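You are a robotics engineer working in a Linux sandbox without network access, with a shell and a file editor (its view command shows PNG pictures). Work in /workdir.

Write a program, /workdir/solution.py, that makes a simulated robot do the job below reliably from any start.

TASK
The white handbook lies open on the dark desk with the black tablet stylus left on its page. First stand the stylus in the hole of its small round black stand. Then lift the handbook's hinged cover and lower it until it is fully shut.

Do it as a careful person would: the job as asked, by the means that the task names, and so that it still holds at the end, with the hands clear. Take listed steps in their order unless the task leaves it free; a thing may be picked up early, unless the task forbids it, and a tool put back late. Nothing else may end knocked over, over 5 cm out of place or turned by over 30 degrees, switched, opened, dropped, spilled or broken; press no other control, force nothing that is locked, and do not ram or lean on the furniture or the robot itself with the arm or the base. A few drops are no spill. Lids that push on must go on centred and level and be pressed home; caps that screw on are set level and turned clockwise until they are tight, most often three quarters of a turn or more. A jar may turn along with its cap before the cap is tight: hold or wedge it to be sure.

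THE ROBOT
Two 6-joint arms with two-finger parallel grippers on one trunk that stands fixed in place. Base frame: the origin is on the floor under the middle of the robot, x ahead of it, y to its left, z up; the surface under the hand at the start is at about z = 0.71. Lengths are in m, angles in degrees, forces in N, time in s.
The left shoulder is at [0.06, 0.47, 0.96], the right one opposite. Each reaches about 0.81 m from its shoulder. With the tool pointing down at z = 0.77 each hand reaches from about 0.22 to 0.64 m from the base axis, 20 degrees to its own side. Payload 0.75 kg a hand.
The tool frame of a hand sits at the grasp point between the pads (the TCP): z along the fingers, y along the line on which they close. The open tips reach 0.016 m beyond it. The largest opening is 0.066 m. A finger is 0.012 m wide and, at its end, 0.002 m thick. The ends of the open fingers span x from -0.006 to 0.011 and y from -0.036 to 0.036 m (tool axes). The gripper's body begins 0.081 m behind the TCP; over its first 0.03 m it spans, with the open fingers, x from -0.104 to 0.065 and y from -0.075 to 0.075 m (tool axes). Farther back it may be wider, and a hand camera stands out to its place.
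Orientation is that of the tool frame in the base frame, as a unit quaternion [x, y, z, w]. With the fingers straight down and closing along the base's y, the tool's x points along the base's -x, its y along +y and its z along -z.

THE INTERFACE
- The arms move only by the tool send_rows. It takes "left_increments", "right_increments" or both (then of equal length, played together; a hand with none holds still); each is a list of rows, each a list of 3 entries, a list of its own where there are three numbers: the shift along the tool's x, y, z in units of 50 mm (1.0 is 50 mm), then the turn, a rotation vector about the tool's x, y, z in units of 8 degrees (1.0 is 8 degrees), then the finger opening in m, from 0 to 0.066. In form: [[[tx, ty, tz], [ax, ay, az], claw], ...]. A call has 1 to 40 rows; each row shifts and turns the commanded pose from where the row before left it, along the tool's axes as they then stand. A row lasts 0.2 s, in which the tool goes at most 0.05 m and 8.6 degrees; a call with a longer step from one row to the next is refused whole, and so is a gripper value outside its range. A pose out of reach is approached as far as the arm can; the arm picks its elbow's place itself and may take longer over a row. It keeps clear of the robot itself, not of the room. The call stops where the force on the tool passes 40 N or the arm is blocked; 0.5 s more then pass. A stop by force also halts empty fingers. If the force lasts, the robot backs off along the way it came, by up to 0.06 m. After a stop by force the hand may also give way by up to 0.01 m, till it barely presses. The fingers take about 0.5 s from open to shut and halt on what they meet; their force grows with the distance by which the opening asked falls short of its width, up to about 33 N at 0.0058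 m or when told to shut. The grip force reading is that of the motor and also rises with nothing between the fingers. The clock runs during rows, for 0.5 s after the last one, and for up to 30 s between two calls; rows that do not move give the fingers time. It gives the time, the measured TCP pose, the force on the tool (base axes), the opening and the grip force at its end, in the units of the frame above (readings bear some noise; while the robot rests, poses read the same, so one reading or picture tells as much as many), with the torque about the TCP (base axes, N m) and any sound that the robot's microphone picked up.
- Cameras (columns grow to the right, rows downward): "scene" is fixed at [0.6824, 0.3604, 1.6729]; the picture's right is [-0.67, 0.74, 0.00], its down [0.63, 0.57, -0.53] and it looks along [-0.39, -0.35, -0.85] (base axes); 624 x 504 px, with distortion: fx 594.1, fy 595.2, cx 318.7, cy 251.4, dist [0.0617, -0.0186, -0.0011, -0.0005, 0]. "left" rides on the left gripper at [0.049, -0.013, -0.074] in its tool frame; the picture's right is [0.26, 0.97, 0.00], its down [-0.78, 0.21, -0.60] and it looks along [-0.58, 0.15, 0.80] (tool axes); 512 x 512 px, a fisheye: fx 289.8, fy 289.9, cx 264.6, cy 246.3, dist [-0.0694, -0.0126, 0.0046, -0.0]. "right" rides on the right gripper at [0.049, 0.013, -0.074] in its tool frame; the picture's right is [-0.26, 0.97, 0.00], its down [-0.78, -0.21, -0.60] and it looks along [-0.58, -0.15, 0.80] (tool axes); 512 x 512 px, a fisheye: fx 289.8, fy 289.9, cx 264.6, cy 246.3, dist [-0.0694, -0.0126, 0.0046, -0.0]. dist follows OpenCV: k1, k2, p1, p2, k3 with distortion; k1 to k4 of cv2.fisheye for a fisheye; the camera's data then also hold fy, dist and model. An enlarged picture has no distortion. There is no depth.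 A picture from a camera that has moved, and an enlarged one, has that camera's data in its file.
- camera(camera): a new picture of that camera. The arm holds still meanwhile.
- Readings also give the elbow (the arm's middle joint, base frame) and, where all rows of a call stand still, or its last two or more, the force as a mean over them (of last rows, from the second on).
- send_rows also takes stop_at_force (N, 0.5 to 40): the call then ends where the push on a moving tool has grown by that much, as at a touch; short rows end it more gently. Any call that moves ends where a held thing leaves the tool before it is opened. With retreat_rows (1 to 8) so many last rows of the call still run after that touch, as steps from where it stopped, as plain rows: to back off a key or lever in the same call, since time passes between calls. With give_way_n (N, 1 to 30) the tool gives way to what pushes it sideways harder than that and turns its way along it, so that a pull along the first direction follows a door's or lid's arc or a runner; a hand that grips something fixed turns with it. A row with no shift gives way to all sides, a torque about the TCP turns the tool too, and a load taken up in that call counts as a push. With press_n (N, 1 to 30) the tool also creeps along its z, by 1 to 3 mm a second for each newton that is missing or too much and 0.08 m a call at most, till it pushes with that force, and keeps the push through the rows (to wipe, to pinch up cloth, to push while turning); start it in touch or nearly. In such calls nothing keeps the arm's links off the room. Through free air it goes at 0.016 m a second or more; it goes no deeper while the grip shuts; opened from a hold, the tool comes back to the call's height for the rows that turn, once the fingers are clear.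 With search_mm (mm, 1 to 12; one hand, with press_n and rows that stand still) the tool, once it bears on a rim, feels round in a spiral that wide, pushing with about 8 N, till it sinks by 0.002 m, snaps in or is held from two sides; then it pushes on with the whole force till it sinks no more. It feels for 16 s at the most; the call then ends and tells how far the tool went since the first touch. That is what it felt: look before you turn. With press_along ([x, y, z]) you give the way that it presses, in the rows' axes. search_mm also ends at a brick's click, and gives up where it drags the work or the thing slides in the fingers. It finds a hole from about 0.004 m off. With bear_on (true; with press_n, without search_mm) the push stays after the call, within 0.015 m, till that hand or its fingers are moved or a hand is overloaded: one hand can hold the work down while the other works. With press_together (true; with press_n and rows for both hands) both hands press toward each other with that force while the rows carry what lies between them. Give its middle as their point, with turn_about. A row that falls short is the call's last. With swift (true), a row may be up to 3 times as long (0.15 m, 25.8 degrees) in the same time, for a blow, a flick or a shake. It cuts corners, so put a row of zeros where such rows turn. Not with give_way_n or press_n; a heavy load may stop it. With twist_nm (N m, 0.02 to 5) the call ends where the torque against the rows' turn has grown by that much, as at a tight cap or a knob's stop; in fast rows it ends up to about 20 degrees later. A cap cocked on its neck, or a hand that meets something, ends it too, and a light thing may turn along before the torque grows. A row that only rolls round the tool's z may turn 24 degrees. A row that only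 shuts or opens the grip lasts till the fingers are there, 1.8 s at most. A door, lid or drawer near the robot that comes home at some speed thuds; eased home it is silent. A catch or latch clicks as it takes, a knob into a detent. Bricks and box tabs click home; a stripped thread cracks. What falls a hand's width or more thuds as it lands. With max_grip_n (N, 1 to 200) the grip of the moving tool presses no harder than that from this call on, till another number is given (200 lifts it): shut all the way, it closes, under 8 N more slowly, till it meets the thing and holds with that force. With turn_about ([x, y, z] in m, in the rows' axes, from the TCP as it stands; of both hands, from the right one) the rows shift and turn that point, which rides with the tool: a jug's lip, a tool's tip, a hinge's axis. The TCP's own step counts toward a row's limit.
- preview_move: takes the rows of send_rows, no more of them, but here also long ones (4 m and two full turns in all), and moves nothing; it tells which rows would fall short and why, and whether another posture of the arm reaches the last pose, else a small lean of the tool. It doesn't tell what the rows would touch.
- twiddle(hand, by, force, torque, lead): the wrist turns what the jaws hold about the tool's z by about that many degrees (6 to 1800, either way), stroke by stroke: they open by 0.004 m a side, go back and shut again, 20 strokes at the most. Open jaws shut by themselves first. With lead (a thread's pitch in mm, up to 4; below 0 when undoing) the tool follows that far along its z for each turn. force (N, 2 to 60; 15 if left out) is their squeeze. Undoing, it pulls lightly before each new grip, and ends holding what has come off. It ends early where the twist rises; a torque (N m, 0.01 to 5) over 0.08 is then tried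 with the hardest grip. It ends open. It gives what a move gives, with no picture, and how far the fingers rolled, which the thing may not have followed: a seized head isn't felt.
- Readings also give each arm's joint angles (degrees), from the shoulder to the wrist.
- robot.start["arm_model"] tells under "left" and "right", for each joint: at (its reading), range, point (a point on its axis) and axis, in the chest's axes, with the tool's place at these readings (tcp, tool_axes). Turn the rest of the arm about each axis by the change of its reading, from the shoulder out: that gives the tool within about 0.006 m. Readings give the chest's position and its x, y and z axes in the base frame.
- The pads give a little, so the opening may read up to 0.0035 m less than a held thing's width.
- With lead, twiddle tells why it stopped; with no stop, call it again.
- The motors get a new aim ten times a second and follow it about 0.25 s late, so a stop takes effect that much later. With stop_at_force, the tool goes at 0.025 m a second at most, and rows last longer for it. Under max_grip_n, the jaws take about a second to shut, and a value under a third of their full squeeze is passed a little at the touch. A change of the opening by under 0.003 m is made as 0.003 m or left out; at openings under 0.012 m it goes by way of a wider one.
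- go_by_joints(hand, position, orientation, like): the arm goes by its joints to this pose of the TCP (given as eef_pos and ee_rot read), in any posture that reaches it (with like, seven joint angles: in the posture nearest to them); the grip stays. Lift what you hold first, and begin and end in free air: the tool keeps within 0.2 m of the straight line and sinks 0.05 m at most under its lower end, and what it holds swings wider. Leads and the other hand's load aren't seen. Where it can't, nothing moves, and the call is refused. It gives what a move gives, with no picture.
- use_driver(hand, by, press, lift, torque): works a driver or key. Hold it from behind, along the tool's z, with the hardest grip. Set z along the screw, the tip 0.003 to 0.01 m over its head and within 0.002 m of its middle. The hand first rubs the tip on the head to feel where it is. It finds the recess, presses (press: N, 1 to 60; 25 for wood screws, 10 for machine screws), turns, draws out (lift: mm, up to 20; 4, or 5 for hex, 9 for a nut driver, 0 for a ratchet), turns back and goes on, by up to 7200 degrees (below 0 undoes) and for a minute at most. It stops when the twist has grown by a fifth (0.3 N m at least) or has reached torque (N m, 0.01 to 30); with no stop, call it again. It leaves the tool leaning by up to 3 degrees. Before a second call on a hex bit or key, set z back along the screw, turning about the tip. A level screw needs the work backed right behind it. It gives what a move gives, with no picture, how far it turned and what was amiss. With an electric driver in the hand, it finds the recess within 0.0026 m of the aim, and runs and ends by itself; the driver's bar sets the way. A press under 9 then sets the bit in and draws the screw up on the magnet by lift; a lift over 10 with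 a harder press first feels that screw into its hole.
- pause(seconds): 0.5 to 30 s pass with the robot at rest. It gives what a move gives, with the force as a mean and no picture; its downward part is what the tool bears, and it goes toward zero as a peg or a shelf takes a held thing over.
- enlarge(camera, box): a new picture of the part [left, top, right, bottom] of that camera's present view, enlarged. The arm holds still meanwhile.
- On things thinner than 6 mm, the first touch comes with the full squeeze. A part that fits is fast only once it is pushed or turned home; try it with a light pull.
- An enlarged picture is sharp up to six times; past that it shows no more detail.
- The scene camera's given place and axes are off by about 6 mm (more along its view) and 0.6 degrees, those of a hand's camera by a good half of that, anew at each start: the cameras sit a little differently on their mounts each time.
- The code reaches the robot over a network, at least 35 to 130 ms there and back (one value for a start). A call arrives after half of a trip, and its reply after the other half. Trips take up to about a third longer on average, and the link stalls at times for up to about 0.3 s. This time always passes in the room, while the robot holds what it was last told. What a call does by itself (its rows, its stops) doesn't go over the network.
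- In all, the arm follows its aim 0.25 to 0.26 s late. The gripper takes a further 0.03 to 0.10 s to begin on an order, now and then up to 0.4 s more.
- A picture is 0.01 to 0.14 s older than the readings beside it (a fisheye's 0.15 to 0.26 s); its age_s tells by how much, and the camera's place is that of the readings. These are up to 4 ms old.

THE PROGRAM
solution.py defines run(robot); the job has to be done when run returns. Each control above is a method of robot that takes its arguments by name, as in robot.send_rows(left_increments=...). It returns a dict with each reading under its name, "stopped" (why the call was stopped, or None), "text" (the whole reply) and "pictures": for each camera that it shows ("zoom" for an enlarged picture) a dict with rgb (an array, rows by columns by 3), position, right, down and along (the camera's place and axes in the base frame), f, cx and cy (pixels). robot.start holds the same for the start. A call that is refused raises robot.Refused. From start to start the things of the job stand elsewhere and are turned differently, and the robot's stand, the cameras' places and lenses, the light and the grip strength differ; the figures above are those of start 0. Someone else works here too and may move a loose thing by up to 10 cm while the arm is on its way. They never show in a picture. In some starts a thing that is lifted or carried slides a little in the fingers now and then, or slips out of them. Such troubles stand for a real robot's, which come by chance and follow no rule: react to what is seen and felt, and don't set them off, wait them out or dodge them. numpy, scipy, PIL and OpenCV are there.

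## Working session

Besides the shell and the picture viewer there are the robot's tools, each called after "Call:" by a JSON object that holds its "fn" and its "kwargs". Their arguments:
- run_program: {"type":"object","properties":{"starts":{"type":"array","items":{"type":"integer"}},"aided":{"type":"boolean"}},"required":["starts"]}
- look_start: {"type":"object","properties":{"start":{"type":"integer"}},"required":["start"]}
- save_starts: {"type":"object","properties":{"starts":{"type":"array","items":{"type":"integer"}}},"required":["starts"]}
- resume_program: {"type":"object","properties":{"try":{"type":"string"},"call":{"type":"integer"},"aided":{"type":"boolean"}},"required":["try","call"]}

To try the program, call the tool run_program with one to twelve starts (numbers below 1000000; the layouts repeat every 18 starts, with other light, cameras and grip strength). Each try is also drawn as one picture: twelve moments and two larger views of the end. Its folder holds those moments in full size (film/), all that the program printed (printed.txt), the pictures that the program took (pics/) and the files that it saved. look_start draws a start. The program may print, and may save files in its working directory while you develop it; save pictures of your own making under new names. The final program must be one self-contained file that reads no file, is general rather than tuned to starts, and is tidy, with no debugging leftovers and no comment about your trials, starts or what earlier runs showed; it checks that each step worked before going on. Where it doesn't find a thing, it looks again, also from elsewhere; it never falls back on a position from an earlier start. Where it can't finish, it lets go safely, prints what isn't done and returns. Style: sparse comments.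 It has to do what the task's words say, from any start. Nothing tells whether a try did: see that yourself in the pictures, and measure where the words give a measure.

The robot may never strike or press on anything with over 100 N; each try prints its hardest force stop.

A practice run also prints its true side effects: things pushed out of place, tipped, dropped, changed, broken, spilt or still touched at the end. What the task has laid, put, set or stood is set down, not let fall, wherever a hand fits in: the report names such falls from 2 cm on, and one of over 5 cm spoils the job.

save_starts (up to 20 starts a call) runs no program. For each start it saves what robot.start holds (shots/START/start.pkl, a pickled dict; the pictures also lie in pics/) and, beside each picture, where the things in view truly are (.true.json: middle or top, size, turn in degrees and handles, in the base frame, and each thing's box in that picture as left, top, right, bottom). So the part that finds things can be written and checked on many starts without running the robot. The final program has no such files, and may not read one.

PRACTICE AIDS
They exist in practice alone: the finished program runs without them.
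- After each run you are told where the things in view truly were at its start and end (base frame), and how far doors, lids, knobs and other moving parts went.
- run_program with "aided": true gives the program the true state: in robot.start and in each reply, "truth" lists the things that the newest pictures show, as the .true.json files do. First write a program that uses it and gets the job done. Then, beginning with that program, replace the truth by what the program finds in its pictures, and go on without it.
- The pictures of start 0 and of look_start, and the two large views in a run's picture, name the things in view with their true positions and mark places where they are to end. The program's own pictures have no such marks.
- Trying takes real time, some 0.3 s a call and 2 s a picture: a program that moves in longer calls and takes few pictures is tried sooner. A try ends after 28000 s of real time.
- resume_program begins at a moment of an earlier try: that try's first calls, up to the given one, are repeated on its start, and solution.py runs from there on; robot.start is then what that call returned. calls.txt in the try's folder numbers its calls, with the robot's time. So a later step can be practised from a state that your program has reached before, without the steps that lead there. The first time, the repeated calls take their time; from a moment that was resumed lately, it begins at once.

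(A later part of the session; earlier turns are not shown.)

```bash
cd /workdir && cat dev/build.sh && wc -l dev/main.py && sed -n 1,420p dev/main.py
```

```text
#!/bin/sh
cd /workdir/dev
if [ "$1" = final ]; then grep -v '#D$' main.py > ../solution.py; else cat main.py dbg.py $1 > ../solution.py; fi
python3 -m py_compile ../solution.py
1268 dev/main.py
"""Stands the stylus in its stand, then shuts the handbook."""
import copy
import itertools
import pickle  #D

import cv2
import numpy as np
from scipy.optimize import least_squares
from scipy.spatial.transform import Rotation

X, Y, Z = np.eye(3)
DOWN = np.diag([-1.0, 1.0, -1.0])

DESK = 0.71
PAGE = DESK + 0.0135
BOOK_WIDTH, BOOK_LENGTH = 0.2, 0.22
HINGE = np.array([0, BOOK_LENGTH / 2, PAGE + 0.002])
COVER_OPEN = 170.0
STAND_TOP, HOLE_BOTTOM = DESK + 0.03, DESK + 0.0035
STYLUS_LENGTH, STYLUS_RADIUS = 0.153, 0.006
# Distances from the nib, and the radii there.
STYLUS_SHAPE = np.array([[0, 4, 5, 11, 15, 26, 32, 50, 70, 86, 87, 130, 145, 146, 151.5, 153],
                         [0.4, 0.7, 1.4, 4.5, 5.3, 5.4, 6.6, 6.2, 6.0, 5.9, 5.4, 5.4, 4.5, 3.3, 3.2, 1.7]]) / 1000
STATIONS = np.r_[5:14:1.5, 16:84:4, 91:144:5, 148, 150, 152.3] / 1000

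SIDES = ("left", "right")
SHOULDERS = {"left": np.array([0.06, 0.47, 0.96]), "right": np.array([0.06, -0.47, 0.96])}
UPPER_ARM, FOREARM, HAND, STRETCH = 0.3059, 0.3, 0.2, 0.592
OPEN, AJAR = 0.066, 0.034
PAD = np.array([0.006, 0, 0.0115])
FINGERTIP = np.array([0.005, OPEN / 2, 0.016])
GRIPPER_BOXES = np.array([[[-0.012, -0.045, -0.03], [0.02, 0.045, 0.016]],
                          [[-0.028, -0.058, -0.081], [0.028, 0.058, -0.03]],
                          [[-0.033, -0.075, -0.11], [0.033, 0.075, -0.081]],
                          [[0.033, -0.025, -0.095], [0.065, 0.025, -0.074]],
                          [[-0.104, -0.024, -0.145], [-0.03, 0.024, -0.105]],
                          [[-0.035, -0.04, -0.235], [0.035, 0.04, -0.11]]])
TRAVEL = 1.0


class Unfinished(Exception):
    pass


def norm(v):
    return np.linalg.norm(v, axis=-1)


def unit(v):
    return v / (norm(v)[..., None] + 1e-12)


def clipped(v, limit):
    return unit(v) * min(norm(v), limit)


def spin(vector):
    return cv2.Rodrigues(np.asarray(vector, float))[0]


def rot(axis, degrees):
    return spin(np.radians(degrees) * axis)


def turn_between(R0, R1):
    return Rotation.from_matrix(R1 @ R0.T).as_rotvec()


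def bearing(v):
    return np.degrees(np.arctan2(v[1], v[0]))


def at_height(p, z):
    return np.array([p[0], p[1], z])


def grid(*axes):
    return np.array(list(itertools.product(*axes)), float)


def steps(limit, step):
    return np.arange(-limit, limit + step / 2, step)


PLATFORM = np.concatenate([grid([0.178], steps(0.6, 0.015), [0.775, 0.795, 0.815, 0.835]),
                           grid([0.1, 0.125, 0.15], steps(0.6, 0.03), [0.835])])


# ---------------------------------------------------------------- pictures

class View:
    """A picture with its camera model; hidden pixels read as NaN."""

    def __init__(self, picture):
        self.rgb = picture["rgb"]
        self.gray = cv2.GaussianBlur(self.rgb.astype(np.float32).mean(2), (0, 0), 0.8)
        self.p = np.array(picture["position"], float)
        axes = np.array([picture["right"], picture["down"], picture["along"]], float)
        self.R = Rotation.from_matrix(axes.T).as_matrix()
        self.f = np.array([picture["f"], picture.get("fy", picture["f"])])
        self.c = np.array([picture["cx"], picture["cy"]])
        self.fisheye = picture.get("model") == "fisheye"
        self.k = np.array(picture.get("dist", np.zeros(5)), float)

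    def moved(self, x):
        view = copy.copy(self)
        view.p, view.R = self.p + x[:3], spin(x[3:6]) @ self.R
        return view

    def tinted(self):
        """The view by colour more than by brightness: the stylus is grey, the desk and the shadows on it brown."""
        view = copy.copy(self)
        red, _, blue = cv2.split(cv2.GaussianBlur(self.rgb.astype(np.float32), (0, 0), 1.3) + 8)
        warmth = red / blue / np.median(red / blue)
        view.gray = 100 * np.minimum(self.gray / np.nanmedian(self.gray), 2) ** 0.25 * np.clip(warmth ** 5, 0.2, 2)
        return view

    def turned(self, seems, point):
        """The view in which what seemed to lie at one place lies at another."""
        return self.moved(np.r_[0, 0, 0, np.cross(unit(seems - self.p), unit(point - self.p))])

    def project(self, points):
        q, k = (points - self.p) @ self.R, self.k
        if self.fisheye:
            r = np.hypot(q[..., 0], q[..., 1]) + 1e-12
            t = np.minimum(np.arctan2(r, q[..., 2]), 1.6)
            m = q[..., :2] * (t * np.polyval([k[3], k[2], k[1], k[0], 1], t * t) / r)[..., None]
        else:
            m = q[..., :2] / np.maximum(q[..., 2:], 1e-3)
            r2 = np.minimum((m * m).sum(-1, keepdims=True), 2.0)
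            m = m * (np.polyval([k[4], k[1], k[0], 1], r2) + 2 * m @ k[[3, 2], None]) + r2 * k[[3, 2]]
        return m * self.f + self.c

    def pixels(self, length, point):
        return length * self.f[0] / norm(point - self.p)

    def box(self, points):
        """The part of the picture to enlarge so that the points are in it."""
        size, uv = np.array(self.gray.shape[::-1]), self.project(points)
        half = size / 2 * np.clip((np.ptp(uv, axis=0) / size).max(), 1 / 6, 0.9)
        middle = np.clip((uv.min(0) + uv.max(0)) / 2, half, size - half)
        return np.r_[middle - half, middle + half].astype(int).tolist()

    def sample(self, uv):
        h, w = self.gray.shape
        u, v = uv[..., 0], uv[..., 1]
        inside = (u >= 0) & (v >= 0) & (u < w - 1) & (v < h - 1)
        u, v = np.where(inside, u, 0), np.where(inside, v, 0)
        i, j = v.astype(int), u.astype(int)
        a, b, g = v - i, u - j, self.gray
        value = (1 - a) * ((1 - b) * g[i, j] + b * g[i, j + 1]) + a * ((1 - b) * g[i + 1, j] + b * g[i + 1, j + 1])
        return np.where(inside, value, np.nan)

    def trace(self, outline):
        """Pixels of an outline and their normals toward the bright side."""
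        point = outline[..., 0, :]
        uv = self.project(point)
        along = self.project(point + 1e-4 * outline[..., 1, :]) - uv
        bright = self.project(point + 1e-4 * outline[..., 2, :]) - uv
        normal = unit(along[..., ::-1] * [1, -1])
        return uv, normal * np.sign((normal * bright).sum(-1, keepdims=True))

    def contrast(self, uv, normal, gap):
        return np.log((self.sample(uv + gap * normal) + 10) / (self.sample(uv - gap * normal) + 10))

    def score(self, outline, gap, cap):
        """From -1 to 1: how well the picture is dark on the outline's one side and bright on its other."""
        return np.nan_to_num(np.clip(self.contrast(*self.trace(outline), gap), -cap, cap)).mean(-1) / cap

    def edges(self, outline, reach, least):
        """The strongest dark-to-bright step within reach pixels of each outline point."""
        uv, normal = self.trace(outline)
        offsets = steps(reach + 1.5, 0.5)
        profile = self.sample(uv[:, None] + offsets[:, None] * normal[:, None])
        rise = np.nan_to_num(profile[:, 4:] - profile[:, :-4])
        best = 1 + (rise * np.exp(-0.3 * (offsets[2:-2] / reach) ** 2))[:, 1:-1].argmax(1)
        a, b, c = (rise[np.arange(len(uv)), best + i] for i in (-1, 0, 1))
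        shift = offsets[2 + best] + 0.25 * np.clip((c - a) / np.maximum(2 * b - a - c, 1e-6), -1, 1)
        found = uv + shift[:, None] * normal
        return found, normal, (b >= a) & (b >= c) & (self.contrast(found, normal, 2.0) > least)


def fit(model, x, sigma, reaches, least):
    """Fits model(x) -> [(view, outline)] to the pictures' edges under a prior of zero mean.

    Returns x and, for each outline, which of its points lie on an edge.
    """
    x, sigma = np.array(x, float), np.array(sigma, float)
    for reach in reaches:
        hits = [view.edges(outline, reach, least) for view, outline in model(x)]
        usable = np.concatenate([hit[2] for hit in hits])

        def misses(x):
            return np.concatenate([((view.project(outline[:, 0]) - found) * normal).sum(1)
                                   for (view, outline), (found, normal, _) in zip(model(x), hits)])

        miss = misses(x)
        slopes = np.stack([(misses(x + 0.01 * d) - miss) / 0.01 for d in np.diag(sigma)], 1)
        step, scale = np.zeros(len(x)), max(reach / 4, 0.7)
        for _ in range(6):
            weight = usable / (1 + ((miss + slopes @ step) / (1.5 * scale)) ** 2) ** 2 / (1.5 * scale) ** 2
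            step = -np.linalg.solve(slopes.T @ (slopes * weight[:, None]) + np.eye(len(x)),
                                    slopes.T @ (weight * miss) + x / sigma)
        x = x + step * sigma
    seen = np.split(usable & (np.abs(misses(x)) < 1.3), np.cumsum([len(hit[2]) for hit in hits])[:-1])
    draw(model(x), seen)  #D
    return x, seen


# An outline has one row for each point: the point, the way along the edge, the way to its bright side.

def edge(a, b, bright, n):
    a, b = np.asarray(a, float), np.asarray(b, float)
    points = a + ((np.arange(n) + 1) / (n + 1))[:, None] * (b - a)
    return np.stack([points, np.tile(b - a, (n, 1)), np.tile(bright, (n, 1))], 1)


def circle(radius, height, bright, angles):
    out = np.stack([np.cos(angles), np.sin(angles), 0 * angles], 1)
    return np.stack([radius * out + height * Z, np.cross(Z, out), bright * out], 1)


def shifted(outline, shifts):
    return outline + np.asarray(shifts)[..., None, None, :] * [[1], [0], [0]]


def finger_outline(opening):
    corners = np.array([[0.0157, 0.0128, -0.014], [0.0093, 0.0001, 0.016],
                        [-0.0003, -0.0002, 0.016], [-0.0108, 0.0025, -0.014]]) + opening / 2 * Y
    one = np.concatenate([edge(corners[0], corners[1], X + Z, 14), edge(corners[1], corners[2], -Y, 4),
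                          edge(corners[2], corners[3], -Y, 14)])
    return np.concatenate([one, one * [1, -1, 1]])


def hide_gripper(view, opening):
    """Blanks the fingers and the lens's rim; the view is in the tool frame."""
    finger = np.array([[0.0095, 0, 0.016], [-0.001, 0, 0.016], [0.026, 0.024, -0.05], [0.026, 0.005, -0.05],
                       [-0.027, 0.005, -0.058], [-0.027, 0.025, -0.058], [0.028, 0.026, -0.075],
                       [0.028, 0.005, -0.075], [-0.027, 0.005, -0.08], [-0.027, 0.025, -0.08]]) + opening / 2 * Y
    mask = np.zeros(view.gray.shape, np.uint8)
    t = np.linspace(0, 1, 9)[:, None, None, None]
    for side in (1, -1):
        points = (t * finger + (1 - t) * finger[:, None]).reshape(-1, 3) * [1, side, 1]
        if not view.fisheye:
            points = points[(points - view.p) @ view.R[:, 2] > 0.01]
        if len(points):
            cv2.fillConvexPoly(mask, cv2.convexHull(view.project(points).astype(np.int32)), 1)
    mask = cv2.dilate(mask, np.ones((7, 7), np.uint8)) > 0
    if view.fisheye:
        v, u = np.indices(mask.shape)
        mask |= np.hypot(u - view.c[0], v - view.c[1]) > 0.96 * view.f[0]
    view.gray = np.where(mask, np.nan, view.gray)


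def peaks(scores, count, radius):
    scores = scores.copy()
    for _ in range(count):
        i, j = np.unravel_index(scores.argmax(), scores.shape)
        yield i, j
        scores[max(i - radius, 0):i + radius + 1, max(j - radius, 0):j + radius + 1] = -9


# ---------------------------------------------------------------- the things

class Book:
    """The handbook's frame: the middle of its page block, with the hinge along x on the +y side."""

    def __init__(self, x, y, yaw):
        self.pose, self.p, self.R = np.array([x, y, yaw]), np.array([x, y, 0]), rot(Z, yaw)

    def point(self, local):
        return self.p + self.R @ local

    def placed(self, outline):
        return shifted(outline @ self.R.T, self.p)

    def page(self, n=24):
        w, h = BOOK_WIDTH / 2 - 0.0005, BOOK_LENGTH / 2
        return self.placed(np.concatenate([edge([-w, -h, PAGE], [w, -h, PAGE], Y, n),
                                           edge([-w, -h, PAGE], [-w, h, PAGE], X, n),
                                           edge([w, -h, PAGE], [w, h, PAGE], -X, n)]))

    def cover(self, angle=COVER_OPEN, n=24):
        w, out = BOOK_WIDTH / 2 * X, rot(X, -angle) @ -Y
        end = HINGE + BOOK_LENGTH * out
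        return self.placed(np.concatenate([edge(HINGE - w, end - w, X, n), edge(HINGE + w, end + w, -X, n),
                                           edge(end - w, end + w, -out, n)]))

    def spine(self, n=24):
        return self.placed(edge(HINGE - BOOK_WIDTH / 2 * X, HINGE + BOOK_WIDTH / 2 * X, -Y, n))

    def outline(self, n=24):
        return np.concatenate([self.page(n), self.cover(COVER_OPEN, n)])

    def top(self, point):
        """The height of what lies under a point."""
        x, y, _ = self.R.T @ (point - self.p)
        if abs(x) > BOOK_WIDTH / 2 or not -BOOK_LENGTH / 2 < y < 1.5 * BOOK_LENGTH:
            return DESK
        return PAGE if y < HINGE[1] else HINGE[2] - (y - HINGE[1]) * np.tan(np.radians(COVER_OPEN))

    def bears(self, stylus):
        return self.top(stylus.middle) > DESK

    def rest(self, ends):
        """The heights of the two ends of a stylus that lies between them."""
        along, slopes = steps(1, 0.04), steps(0.03, 0.0003)
        under = [self.top(ends.mean(0) + t * (ends[1] - ends[0]) / 2) for t in along]
        middles = (under - np.outer(slopes, along)).max(1) + 0.001 * np.abs(slopes)
        return middles.min() + STYLUS_RADIUS + slopes[middles.argmin()] * np.array([-1, 1])


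def search_book(view, around, reach):
    shifts = around + grid(steps(reach, 0.01), steps(reach, 0.01), [0])
    gap = view.pixels(0.012, at_height(around, PAGE))
    trials = [(yaw, view.score(shifted(Book(0, 0, yaw).outline(8), shifts), gap, 0.8)) for yaw in steps(40, 5)]
    yaw, scores = max(trials, key=lambda trial: trial[1].max())
    return np.r_[shifts[scores.argmax(), :2], yaw]


class Stylus:
    """The nib's place and the direction from it to the back end."""

    def __init__(self, nib, axis):
        self.nib, self.axis = nib, unit(axis)
        self.middle = self.point(STYLUS_LENGTH / 2)

    def point(self, s):
        return self.nib + np.multiply.outer(s, self.axis)

    def moved(self, x, about=STYLUS_LENGTH / 2):
        axis = spin(x[3:6]) @ self.axis
        return Stylus(self.point(about) + x[:3] - about * axis, axis)

    def carried(self, p, R):
        return Stylus(p + R @ self.nib, R @ self.axis)

    def seen_from(self, p, R):
        return self.carried(-R.T @ p, R.T)

    def flipped(self):
        return Stylus(self.point(STYLUS_LENGTH), -self.axis)

    def outline(self, view, stations=STATIONS):
        s = stations[:, None]
        radius = np.interp(s, *STYLUS_SHAPE)
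        slope = (np.interp(s + 3e-4, *STYLUS_SHAPE) - np.interp(s - 3e-4, *STYLUS_SHAPE)) / 6e-4
        centre = self.point(stations)
        sight = view.p - centre
        height = sight @ self.axis[:, None]
        toward = sight - height * self.axis
        cos = np.clip((radius + slope * height) / norm(toward)[:, None], -0.99, 0.99)
        sides = []
        for sign in (1, -1):
            out = cos * unit(toward) + sign * np.sqrt(1 - cos ** 2) * np.cross(self.axis, unit(toward))
            normal = out - slope * self.axis
            sides.append(np.stack([centre + radius * out, np.cross(normal, unit(sight)), normal], 1))
        return np.concatenate(sides)


def stylus_candidates(view, book, count=3):
    """Long dark streaks on the desk or the book, best first."""
    cell = 0.002
    xs, ys = book.p[0] + np.arange(-0.2, 0.2, cell), book.p[1] + np.arange(-0.5, 0.36, cell)
    plane = np.stack(np.broadcast_arrays(xs[:, None], ys, PAGE + STYLUS_RADIUS), -1)
    shade = np.log(view.sample(view.project(plane)) + 10).astype(np.float32)
    yaws, scores = np.arange(0, 180, 4), []
    for yaw in yaws:
        d = rot(Z, yaw)[:2, 0]
        side = np.round(0.011 / cell * np.array([-d[1], d[0]])).astype(int)
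        ridge = np.minimum(np.roll(shade, side, (0, 1)), np.roll(shade, -side, (0, 1))) - shade
        ridge = np.nan_to_num(np.clip(ridge, -0.3, 0.3) + 0.1 * np.clip(ridge, 0, 1))
        line = np.zeros((75, 75), np.float32)
        line[tuple(np.round(37 + np.outer(d, steps(35, 0.5))).astype(int))] = 1
        scores.append(cv2.filter2D(ridge, -1, line / line.sum(), borderType=cv2.BORDER_CONSTANT))
    scores = np.array(scores)[:, xs < book.p[0] + 0.14]
    for i, j in peaks(scores.max(0), count, 15):
        ends = plane[i, j] + np.outer([-0.5, 0.5], STYLUS_LENGTH * rot(Z, yaws[scores[:, i, j].argmax()]) @ X)
        for _ in range(3):
            ends = view.p + (ends - view.p) * ((book.rest(ends) - view.p[2]) / (ends[:, 2] - view.p[2]))[:, None]
        axis = unit(ends[1] - ends[0])
        yield Stylus(ends.mean(0) - STYLUS_LENGTH / 2 * axis, axis)


def lying_sigma(stylus):
    """How far a stylus on the paper may be from a guess: little in height where it lies level."""
    level = abs(stylus.axis[2]) < 0.02 and stylus.middle[2] < PAGE + STYLUS_RADIUS + 0.002
    return [0.01, 0.01, 0.0004, 0.008, 0.008, 0.1] if level else [0.01, 0.01, 0.005, 0.08, 0.08, 0.1]


def align_stylus(view, guess, normal, limits, cap, stations=STATIONS, about=STYLUS_LENGTH / 2):
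    """The best shift and turn of a stylus in a plane, within limits (along, across, degrees), and its score."""
    shifts = grid(steps(limits[0], 0.002), steps(limits[1], 0.001)) @ [guess.axis, unit(np.cross(normal, guess.axis))]
    gap, trials = np.clip(view.pixels(0.0015, guess.middle), 2, 7), []
    for turn in np.radians(steps(limits[2], 1))[:, None] * normal:
        outline = guess.moved(np.r_[0, 0, 0, turn], about).outline(view, stations)
        scores = view.score(shifted(outline, shifts), gap, cap) - 30 * norm(shifts) ** 2 - 3 * norm(turn) ** 2
        trials.append((np.r_[shifts[scores.argmax()], turn], scores.max()))
    return max(trials, key=lambda trial: trial[1])


def fit_on_paper(view, guess):
    """The stylus near a guess, and how well it matches (over 1 if well enough)."""
    start = guess.moved(align_stylus(view, guess, Z, (0.02, 0.008, 4), 0.8)[0])
    x, (seen,) = fit(lambda x: [(view, start.moved(x).outline(view))], np.zeros(6),
                     lying_sigma(start), (6, 4, 3, 2, 2), 0.1)
    print('   on paper', start.moved(x).middle * 1e3, round(bearing(-start.axis)), round(seen.mean(), 2))  #D
    return start.moved(x), seen.mean() / 0.5


def fit_on_desk(view, guess):
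    """The same on the dark desk. A streak with something bright all along it is that thing's rim."""
    x, score = align_stylus(view.tinted(), guess, Z, (0.024, 0.01, 6), 0.15)
    outline = guess.moved(x).outline(view)
    beside = view.sample(view.project(outline[:, 0] + 0.004 * outline[:, 2])).reshape(2, -1)
    rim = (beside > 1.5 * np.nanmedian(view.gray)).mean(1).max() > 0.6
    draw([(view, outline)], [np.ones(99, bool)])  #D
    print('   on desk', guess.moved(x).middle * 1e3, round(bearing(-guess.axis)), round(score, 2), round((beside > 1.5 * np.nanmedian(view.gray)).mean(1).max(), 2))  #D
    return guess.moved(x), 0 if rim else score / 0.85
```

```bash
cd /workdir && sed -n 420,860p dev/main.py
```

```text
def stand_outline(view, centre):
    """The hole (first 24 points), the bright rim and the foot."""
    around = np.linspace(0, 2 * np.pi, 24, endpoint=False)
    front = np.radians(bearing(view.p - centre)) + np.linspace(-1.5, 1.5, 16)
    return shifted(np.concatenate([circle(0.006, STAND_TOP - 0.0066, 1, around), circle(0.0194, STAND_TOP, 1, around),
                                   circle(0.021, STAND_TOP, -1, around), circle(0.0216, DESK, 1, front)]),
                   centre - DESK * Z)


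def stand_scores(view, centre, shifts):
    outline, mm = stand_outline(view, centre), view.pixels(0.001, centre)
    return (view.score(shifted(outline[:24:2], shifts), 2.5 * mm, 0.7)
            + view.score(shifted(outline[1:24:2], shifts), max(0.8 * mm, 1), 0.7) / 2
            + view.score(shifted(outline[72::2], shifts), 3 * mm, 0.4)
            + view.score(shifted(outline[24:72:2], shifts), max(0.8 * mm, 1), 0.25))


def stand_candidates(view, book, count=4):
    xs, ys = np.arange(-0.2, 0.2, 0.0025), np.arange(-0.48, -0.1, 0.0025)
    middle = at_height(book.p, DESK) + [0, -0.27, 0]
    shifts = grid(xs, ys + 0.27, [0])
    scores = stand_scores(view, middle, shifts).reshape(len(xs), len(ys))
    return [middle + shifts[i * len(ys) + j] for i, j in peaks(scores, count, 8)]


def fit_stand(view, guess, reach):
    """Where the stand appears near a guess, or None."""
    shifts = grid(steps(reach, 0.001), steps(reach, 0.001), [0])
    guess = guess + shifts[stand_scores(view, guess, shifts).argmax()]
    x, (seen,) = fit(lambda x: [(view, stand_outline(view, guess + x))], np.zeros(3),
                     [0.005, 0.005, 0.001], (5, 4, 3, 2, 2), 0.08)
    hole = view.score(stand_outline(view, guess + x)[:24], view.pixels(0.002, guess), 0.5)
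    print('   stand', (guess + x) * 1e3, 'hole', round(hole, 2), seen[:24].sum(), seen[24:72].sum(), seen[72:].sum())  #D
    return guess + x if hole > 0.5 and seen[:24].sum() >= 11 and seen.sum() >= 30 else None


def centred_on_stand(view, stand, reach):
    """The view, turned so that the stand appears at its place, or None."""
    shifts = grid(steps(reach, 0.0012), steps(reach, 0.0012)) @ view.R.T[:2]
    seems = stand + shifts[stand_scores(view, stand, shifts).argmax()]
    view = view.turned(seems, stand)
    seems = fit_stand(view, stand, 0.002)
    return None if seems is None else view.turned(seems, stand)


def fit_upright(view, guess, stations, reach, lean):
    """How a stylus near an upright guess appears in one view, and at which stations its sides show."""
    toward, about = unit(np.cross(guess.axis, np.cross(view.p - guess.nib, guess.axis))), stations.mean()
    start = guess.moved(align_stylus(view, guess, toward, (reach, reach, lean), 0.4, stations, about)[0], about)
    x, (seen,) = fit(lambda x: [(view, start.moved(x, about).outline(view, stations))], np.zeros(6),
                     [0.003, 0.003, 0.003, 0.02, 0.02, 0.02], (5, 4, 3, 2, 2), 0.08)
    print('   upright', (start.moved(x, about).nib - guess.nib) * 1e3, round(seen.mean(), 2), seen.reshape(2, -1)[:, :6].sum(), seen.reshape(2, -1)[:, -3:].sum())  #D
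    return start.moved(x, about), seen.reshape(2, -1)


def triangulate(guess, sightings, up):
    """The stylus near a guess that suits the sightings (eye, how it appears, where its sides show).

    Also gives the doubt about its nib's place across the direction up; infinite where the sightings disagree.
    """
    def misses(x):
        stylus, rows = guess.moved(x, 0.01), [x / [0.01, 0.01, 0.01, 0.06, 0.06, 0.06]]
        for eye, seen, shows in sightings:
            across = unit(np.cross(seen.axis, seen.nib - eye))
            along = unit(np.cross(across, seen.nib - eye))
            rows.append([(stylus.point(0.01) - eye) @ across / 0.0005,
                         (stylus.point(0.05) - eye) @ across / 0.0005 * (shows[:, 6:].mean() > 0.6),
                         (stylus.nib - eye) @ along / 0.001 * (shows[:, :6].sum() >= 6)])
        return np.concatenate(rows)

    result = least_squares(misses, np.zeros(6), x_scale=0.01)
    spread = np.linalg.inv(result.jac.T @ result.jac)[:3, :3]
    agree = np.abs(result.fun[6:]).max() < 3 and any(shows[:, :6].sum() >= 6 for *_, shows in sightings)
    print('   triangulate', len(sightings), result.x[:3] * 1e3, np.degrees(result.x[3:]), result.fun[6:], round(1e3 * np.sqrt(np.trace(spread) - up @ spread @ up), 1))  #D
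    return guess.moved(result.x, 0.01), np.sqrt(np.trace(spread) - up @ spread @ up) if agree else np.inf


# ---------------------------------------------------------------- the robot

def posture(side, p, R):
    """The room that the joints have left at a pose (degrees, below 0 if out of reach), the wrist and the elbow."""
    shoulder, wrist = SHOULDERS[side], p - HAND * R[:, 2]
    reach = min(norm(wrist - shoulder), STRETCH + 0.01)
    out = unit((wrist - shoulder) * [1, 1, 0])
    across = np.cross(Z, out)
    lift = (np.arccos(unit(wrist - shoulder)[2])
            - np.arccos((UPPER_ARM ** 2 + reach ** 2 - FOREARM ** 2) / (2 * UPPER_ARM * reach)))
    elbow = shoulder + UPPER_ARM * (np.sin(lift) * out + np.cos(lift) * Z)
    forearm = unit(wrist - elbow)
    bend = np.degrees(np.arccos(np.clip(forearm @ unit(elbow - shoulder), -1, 1)))
    pitch_axis = unit(np.cross(forearm, R[:, 2]))
    pitch = np.degrees(np.arccos(np.clip(forearm @ R[:, 2], -1, 1)))
    rolls = np.degrees([np.arctan2(np.cross(across, pitch_axis) @ forearm, across @ pitch_axis),
                        np.arctan2(np.cross(pitch_axis, R[:, 1]) @ R[:, 2], pitch_axis @ R[:, 1])])
    room = min(81 - np.degrees(lift), 700 * (STRETCH - reach), 166 - bend, pitch - 5, 126 - pitch,
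               175 - np.abs(rolls).max())
    return room, wrist, elbow


def drawn_in(side, p, R):
    """The pose, moved toward the shoulder if the arm cannot stretch that far."""
    return SHOULDERS[side] + clipped(p - HAND * R[:, 2] - SHOULDERS[side], STRETCH) + HAND * R[:, 2], R


def clearance(side, p, R, points):
    """The least distance from the points to the gripper and the forearm."""
    local = ((points - p) @ R)[:, None]
    gripper = norm(np.maximum(np.maximum(GRIPPER_BOXES[:, 0] - local, local - GRIPPER_BOXES[:, 1]), 0)).min()
    _, wrist, elbow = posture(side, p, R)
    t = np.clip((points - wrist) @ (elbow - wrist) / norm(elbow - wrist) ** 2, 0, 1)
    return min(gripper, norm(points - wrist - t[:, None] * (elbow - wrist)).min() - 0.035)


def gripper_corners(p, R):
    return p + np.concatenate([grid(*box.T) for box in GRIPPER_BOXES]) @ R.T


def tilted(yaw, pitch=0.0, roll=0.0):
    return rot(Z, yaw) @ rot(X, roll) @ rot(Y, pitch) @ DOWN


def plumb(R, direction, goal):
    """R after the smallest turn that takes a direction to a goal."""
    return spin(unit(np.cross(direction, goal)) * np.arccos(np.clip(direction @ goal, -1, 1))) @ R


def line(a, b, spacing=0.01):
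    return np.linspace(a, b, int(norm(b - a) / spacing) + 2)


class Link:
    """The robot's controls, its latest readings and the poses that the arms were last told."""

    def __init__(self, robot):
        self.robot, self.readings = robot, dict(robot.start)
        self.commands = {side: self.pose(side) for side in SIDES}

    def pose(self, side):
        return (np.array(self.readings[side + "_eef_pos"], float),
                Rotation.from_quat(self.readings[side + "_ee_rot"]).as_matrix())

    def call(self, control, **arguments):
        reply = getattr(self.robot, control)(**arguments)
        heard(reply, self.readings, arguments)  #D
        self.readings.update(reply)
        if reply["stopped"]:
            self.commands = {side: self.pose(side) for side in SIDES}
        return reply

    def picture(self, camera):
        return self.call("camera", camera=camera)["pictures"][camera]

    def enlarged(self, camera, box):
        return self.call("enlarge", camera=camera, box=box)["pictures"]["zoom"]


class SceneCamera:
    def __init__(self, link):
        self.link, self.correction, self.last = link, np.zeros(6), None
        self.doubt = [0.005] * 3 + [0.007] * 3

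    def correct(self, x):
        """Takes over a correction of its pose, for good: the things are placed by this camera."""
        self.correction, self.doubt = self.correction + x[:6], [1e-5] * 6
        self.last = self.last.moved(x)

    def look(self):
        self.last = View(self.link.picture("scene")).moved(self.correction)
        return self.last

    def zoom(self, points):
        return View(self.link.enlarged("scene", self.last.box(points))).moved(self.correction)


class Arm:
    """One arm and its camera. Its pose is the motors' reading plus the correction that the camera last gave."""

    doubt = [0.003] * 3 + [0.03] * 3

    def __init__(self, link, side):
        self.link, self.side = link, side
        self.sign = 1 if side == "left" else -1
        self.error, self.mount = np.zeros(6), np.zeros(6)
        self.opening, self.last = OPEN, None

    @property
    def read_p(self):
        return self.link.pose(self.side)[0]

    @property
    def read_R(self):
        return self.link.pose(self.side)[1]

    @property
    def width(self):
        return self.link.readings[self.side + "_grip_width"]

    @property
    def p(self):
        return self.read_p + self.error[:3]

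    @property
    def R(self):
        return spin(self.error[3:]) @ self.read_R

    def send(self, commands):
        """Sends a row for each commanded pose. False if the robot stopped or fell short on the way."""
        for i in range(0, len(commands), 40):
            poses = [self.link.commands[self.side]] + commands[i:i + 40]
            rows = [[((q - p) @ R / 0.05).tolist(), (np.degrees(turn_between(R, Q)) @ R / 8).tolist(), self.opening]
                    for (p, R), (q, Q) in zip(poses, poses[1:])]
            stopped = self.link.call("send_rows", **{self.side + "_increments": rows})["stopped"]
            if stopped:
                if "left the tool" in stopped:
                    self.opening = AJAR
                return False
            p, R = poses[-1]
            short = norm(p - self.read_p) > 0.05 or norm(turn_between(R, self.read_R)) > 0.2
            print('STOPPED short', self.side, p * 1e3, self.read_p * 1e3) if short else None  #D
            self.link.commands[self.side] = self.link.pose(self.side) if short else (p, R)
            if short:
                return False
        return True

    def grip(self, opening):
        self.opening = opening
        return self.send([self.link.commands[self.side]] * 4)

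    def follow(self, poses, step=0.025):
        """Moves through poses. The command keeps the lead that it has over the soft joints."""
        commands, (p, R) = [], self.link.commands[self.side]
        lead = clipped(p - self.read_p, 0.035) - self.error[:3]
        lean = spin(clipped(turn_between(self.read_R, R), 0.07)) @ spin(-self.error[3:])
        for goal_p, goal_R in poses:
            shift, turn = goal_p + lead - p, turn_between(R, lean @ goal_R)
            n = int(max(norm(shift) / step, norm(turn) / min(6 * step, 0.12))) + 1
            commands += [drawn_in(self.side, p + t * shift, spin(t * turn) @ R) for t in np.arange(1, n + 1) / n]
            p, R = commands[-1]
        return self.send(commands + commands[-1:])

    def go(self, p, R, step=0.025):
        return self.follow([(p, R)], step)

    def reach(self, p, R, within, step=0.012, from_above=False):
        """Repeats a move until the joints have got there; from above, so that a descent can follow."""
        for i in range(12):
            hop = [(p + 0.03 * Z, R)] if from_above and self.p[2] < p[2] - within / 2 else []
            if not self.follow(hop + [(p, R)], step):
                return False
            if norm(p - self.p) < within and norm(turn_between(self.R, R)) < 12 * within:
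                break
        print('   reach', self.side, i + 1, (p - self.p) * 1e3) if i > 5 else None  #D
        return norm(p - self.p) < within + 0.006

    def sink(self, p, R):
        """Goes down to p in short steps. False if the hand comes to rest on something above it."""
        pushed = 0.0
        while self.p[2] > p[2] + 0.0005:
            z, step = self.p[2], np.clip(self.p[2] - p[2], 0.001, 0.0025)
            if not self.go(at_height(self.p + clipped((p - self.p) * [1, 1, 0], 0.0012), z - step), R):
                return False
            pushed = pushed + step - (z - self.p[2]) if z - self.p[2] < 0.4 * step else 0.0
            if pushed > 0.0045:
                return False
        return True

    def rise(self, z):
        for _ in range(2):
            if self.p[2] < z - 0.03:
                self.go(at_height(self.p, z), self.R, 0.015)

    def home(self, z=TRAVEL):
        return np.array([0.33, 0.25 * self.sign, z])

    def travel(self, p, R, z=TRAVEL):
        """Goes to a pose at the height z, by way of the place where the wrist is free to roll."""
        self.rise(z)
        z = max(z, p[2])
        middle = -45 * self.sign
        yaws = [(bearing(plumb(Q, Q[:, 2], -Z)[:, 1]) - 90 - middle + 180) % 360 - 180 + middle for Q in (self.R, R)]
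        via = [(self.home(z), tilted(yaw)) for yaw in np.linspace(*yaws, 4)] if abs(yaws[1] - yaws[0]) > 50 else []
        return self.follow(via + [(at_height(p, z), R)]) and (p[2] == z or self.go(p, R, 0.02))

    def park(self):
        if norm(self.p - self.home(1.05)) > 0.04 or norm(turn_between(self.R, DOWN)) > 0.2:
            self.travel(self.home(1.05), DOWN)

    def holds(self):
        return self.opening == 0 and 0.006 < self.width < 0.014

    def let_go(self):
        """Eases off what the fingers may bear on, opens them and rises."""
        self.go(self.p + 0.006 * Z, self.R)
        self.grip(AJAR)
        self.rise(0.88)

    def tool_view(self, picture):
        view = View(picture)
        view.p, view.R = self.read_R.T @ (view.p - self.read_p), self.read_R.T @ view.R
        return view

    def view(self, picture):
        view = self.tool_view(picture).moved(self.mount)
        hide_gripper(view, self.width)
        view.p, view.R = self.p + self.R @ view.p, self.R @ view.R
        return view

    def look(self):
        self.last = self.view(self.link.picture(self.side))
        return self.last

    def zoom(self, points):
        return self.view(self.link.enlarged(self.side, self.last.box(points)))

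    def calibrate(self):
        """Finds how the camera sits on its mount from the fingers' outlines against the paper."""
        view, fingers = self.tool_view(self.link.picture(self.side)), finger_outline(self.width)
        shifts = grid(steps(0.008, 0.002), steps(0.008, 0.002), steps(0.012, 0.004))
        shift = shifts[view.score(shifted(fingers, -shifts), 4, 0.5).argmax()]
        mount, (seen,) = fit(lambda x: [(view.moved(x), fingers)], np.r_[shift, 0, 0, 0],
                             [0.004] * 3 + [0.002] * 3, (6, 4, 2, 2), 0.1)
        print('   mount', self.side, mount[:3] * 1e3, seen.sum())  #D
        if seen.mean() > 0.6:
            self.mount = mount
        return seen.mean() > 0.6

    def correct(self, x):
        """Takes over a correction of the last view's pose."""
        p = self.last.p + x[:3] + spin(x[3:6]) @ (self.p - self.last.p)
        self.error = np.r_[p - self.read_p, turn_between(self.read_R, spin(x[3:6]) @ self.R)]
        self.last = self.last.moved(x)

    def localise(self, book, span=4):
        """Corrects the hand's pose by the book's outline."""
        view, outline = self.look(), book.outline()
        turns = np.radians(grid(*[steps(span, 2)] * 3))
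        trials = np.einsum("nij,mki->nmkj", Rotation.from_rotvec(turns).as_matrix(), shifted(outline[::2], -view.p))
        turn = turns[(view.score(shifted(trials, view.p), 8, 0.7) - 0.3 * norm(turns) ** 2).argmax()]
        x, (seen,) = fit(lambda x: [(view.moved(x), outline)], np.r_[0, 0, 0, turn],
                         [0.006] * 3 + [0.08] * 3, (16, 12, 8, 5, 3, 2), 0.2)
        good = (seen.reshape(6, -1).sum(1) >= 5).sum() >= 2 and seen.sum() >= 24 and norm(x[:3]) < 0.025
        if good:
            self.correct(x)
        print('   localise', self.side, x[:3] * 1e3, np.degrees(x[3:]), seen.reshape(6, -1).sum(1), 'err', self.error[:3] * 1e3, np.degrees(self.error[3:]), '' if good else 'BAD')  #D
        return good


# ---------------------------------------------------------------- plans

def grasp_pose(stylus, s, tilt, depth=0.004):
    """The pose with the pads at s from the nib and the fingertips' lowest corner depth under the axis."""
    R = tilted(bearing(-stylus.axis), np.degrees(np.arcsin(stylus.axis[2])) - tilt)
    lowest = min(R[2] @ [x, 0, 0.016] for x in (0, 0.0095))
    return at_height(stylus.point(s) - R @ PAD, stylus.point(s)[2] - depth - lowest), R


def upright_pose(held, nib, R):
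    """The pose near R that holds the stylus upright with its nib at a point."""
    R = plumb(R, R @ held.axis, Z)
    return nib - R @ held.nib, R


def plan_grasp(side, places, obstacles, to_stand):
    """The place along the stylus and the tool's tilt toward the nib that suit all the places, or None."""
    fingers, options = grid([0.005], [-0.02, 0.02], [0.012, -0.005, -0.02, -0.04]), []
    for s, tilt in grid(np.arange(0.045 if to_stand else 0.035, 0.116, 0.01), np.arange(0, 41, 5)):
        poses = [grasp_pose(stylus, s, tilt) for stylus in places]
        # How high the gripper would pass over the desk with the stylus in its stand.
        height = HOLE_BOTTOM - DESK + ((gripper_corners(*poses[0]) - places[0].nib) @ places[0].axis).min()
        if to_stand and height < 0.025:
            continue
        room = min(posture(side, p + z * Z, R)[0] for p, R in poses for z in (0, 0.06))
        gap = min(clearance(side, p + z * Z, R, PLATFORM) for p, R in poses for z in (0, 0.03, 0.06))
        free = norm(((obstacles - poses[0][0]) @ poses[0][1])[:, None] - fingers).min()
        if room > 5 and gap > 0.012:
            options.append((min(room, 14) / 4 + min(gap, 0.028) * 200 + min(free, 0.025) * 250
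                            + to_stand * min(height, 0.05) * 80 - 30 * abs(s - 0.075) - abs(tilt - 20 - 15 * to_stand) / 40, s, tilt))
    return max(options)[1:] if options else None


def plan_insertion(held, stand):
    """The right hand's orientation over the stand, or None."""
    options = []
    for yaw in range(-120, 61, 10):
        poses = [upright_pose(held, at_height(stand, z), tilted(yaw, 55)) for z in (HOLE_BOTTOM, STAND_TOP + 0.04)]
        room = min(posture("right", *pose)[0] for pose in poses)
        gap = min(clearance("right", p - back * R[:, 2], R, PLATFORM) for p, R in poses for back in (0, 0.06))
        if room > 3 and gap > 0.012 and gripper_corners(*poses[0])[:, 2].min() > DESK + 0.015:
            options.append((min(room, 15) / 5 + min(gap, 0.035) * 150 - abs(yaw + 85) / 80, yaw))
    return tilted(max(options)[1], 55) if options else None


def plan_watch(stand, book, right_pose, scene):
    """Poses of the left hand that see the stand from other sides than the scene camera, best first."""
    nib, other, options = at_height(stand, STAND_TOP + 0.03), gripper_corners(*right_pose), []
    for x, y, z in grid(steps(0.14, 0.07), [-0.04, 0, 0.05, 0.1], [0.9, 0.96, 1.02]):
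        p = book.point([x, y, z])
        slant = np.degrees(np.arctan2(norm((p - nib)[:2]) + 0.07, z + 0.04 - nib[2]))
        R = tilted(bearing(nib - p), -np.clip(slant - 40, 0, 30))
        eye = p + R @ [0.049, -0.013, -0.074]
        if (posture("left", p, R)[0] > 10 and clearance("left", p, R, PLATFORM) > 0.04
                and clearance("left", p, R, other) > 0.08 and clearance("right", *right_pose, line(nib, eye)[3:]) > 0.01):
            sight = unit(eye - nib)
            worth = (min(np.arccos(unit(at_height(eye - nib, 0)) @ unit(at_height(scene - nib, 0))), 0.9)
                     + 2 * min(sight[2], 0.72) - 0.5 * norm(eye - nib) - (clearance("left", p, R, line(nib, scene)) < 0.03))
            options.append((worth, p, R, sight))
    chosen = []
    for _, p, R, sight in sorted(options, key=lambda option: -option[0]):
        if all(sight @ former[2] < np.cos(0.25) for former in chosen):
            chosen.append((p, R, sight))
    return [pose[:2] for pose in chosen[:4]]


LOOKOUTS = {"right": [(-0.03, -0.05, DOWN), (-0.02, -0.28, DOWN)],
            "left": [(-0.08, 0.05, tilted(-85, -10)), (0.05, 0.1, tilted(-100, -12)), (-0.03, 0.1, DOWN)]}
# The cover's angle and the distance from the hinge at which a fingertip bears it.
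LIFT = [(178, 0.195)] + [(angle, 0.192) for angle in range(171, 86, -7)]
WAIT = (72, 0.198)
LOWER = ([(angle, 0.197) for angle in range(66, 9, -7)]
         + [(6, 0.197), (3.5, 0.2), (2, 0.205), (1, 0.211), (0.4, 0.216), (0.2, 0.222), (0.2, 0.23), (0.4, 0.24)])


def bearing_pose(book, side, x, yaw, angle, radius):
    """The pose of an open hand whose lower fingertip lies at this place on the cover's way."""
    sign, roll = (1, -55) if side == "left" else (-1, 48)
    R = book.R @ tilted(yaw, 0, roll)
    return book.point(HINGE + x * X - radius * rot(X, -angle) @ Y) - R @ (FINGERTIP * [1, sign, 1]), R


def plan_cover(book, stand):
    """For each hand its place along the cover's edge and its yaw, or None."""
    stylus = line(stand, stand + 0.16 * Z)
    options = []
    for x, yaw in grid(steps(0.075, 0.015), steps(30, 10)):
        poses = [bearing_pose(book, "right", x, yaw, *at) for at in [WAIT] + LOWER[::3] + LOWER[-1:]]
        room = min(posture("right", *pose)[0] for pose in poses)
        gap = min(min(clearance("right", *pose, stylus) - 0.012, clearance("right", *pose, PLATFORM)) for pose in poses)
        if room > 2 and gap > 0.003:
            options.append((min(room, 12) / 4 + min(gap, 0.035) * 200 - 10 * abs(x) - abs(yaw) / 40, x, yaw, room, gap))
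```

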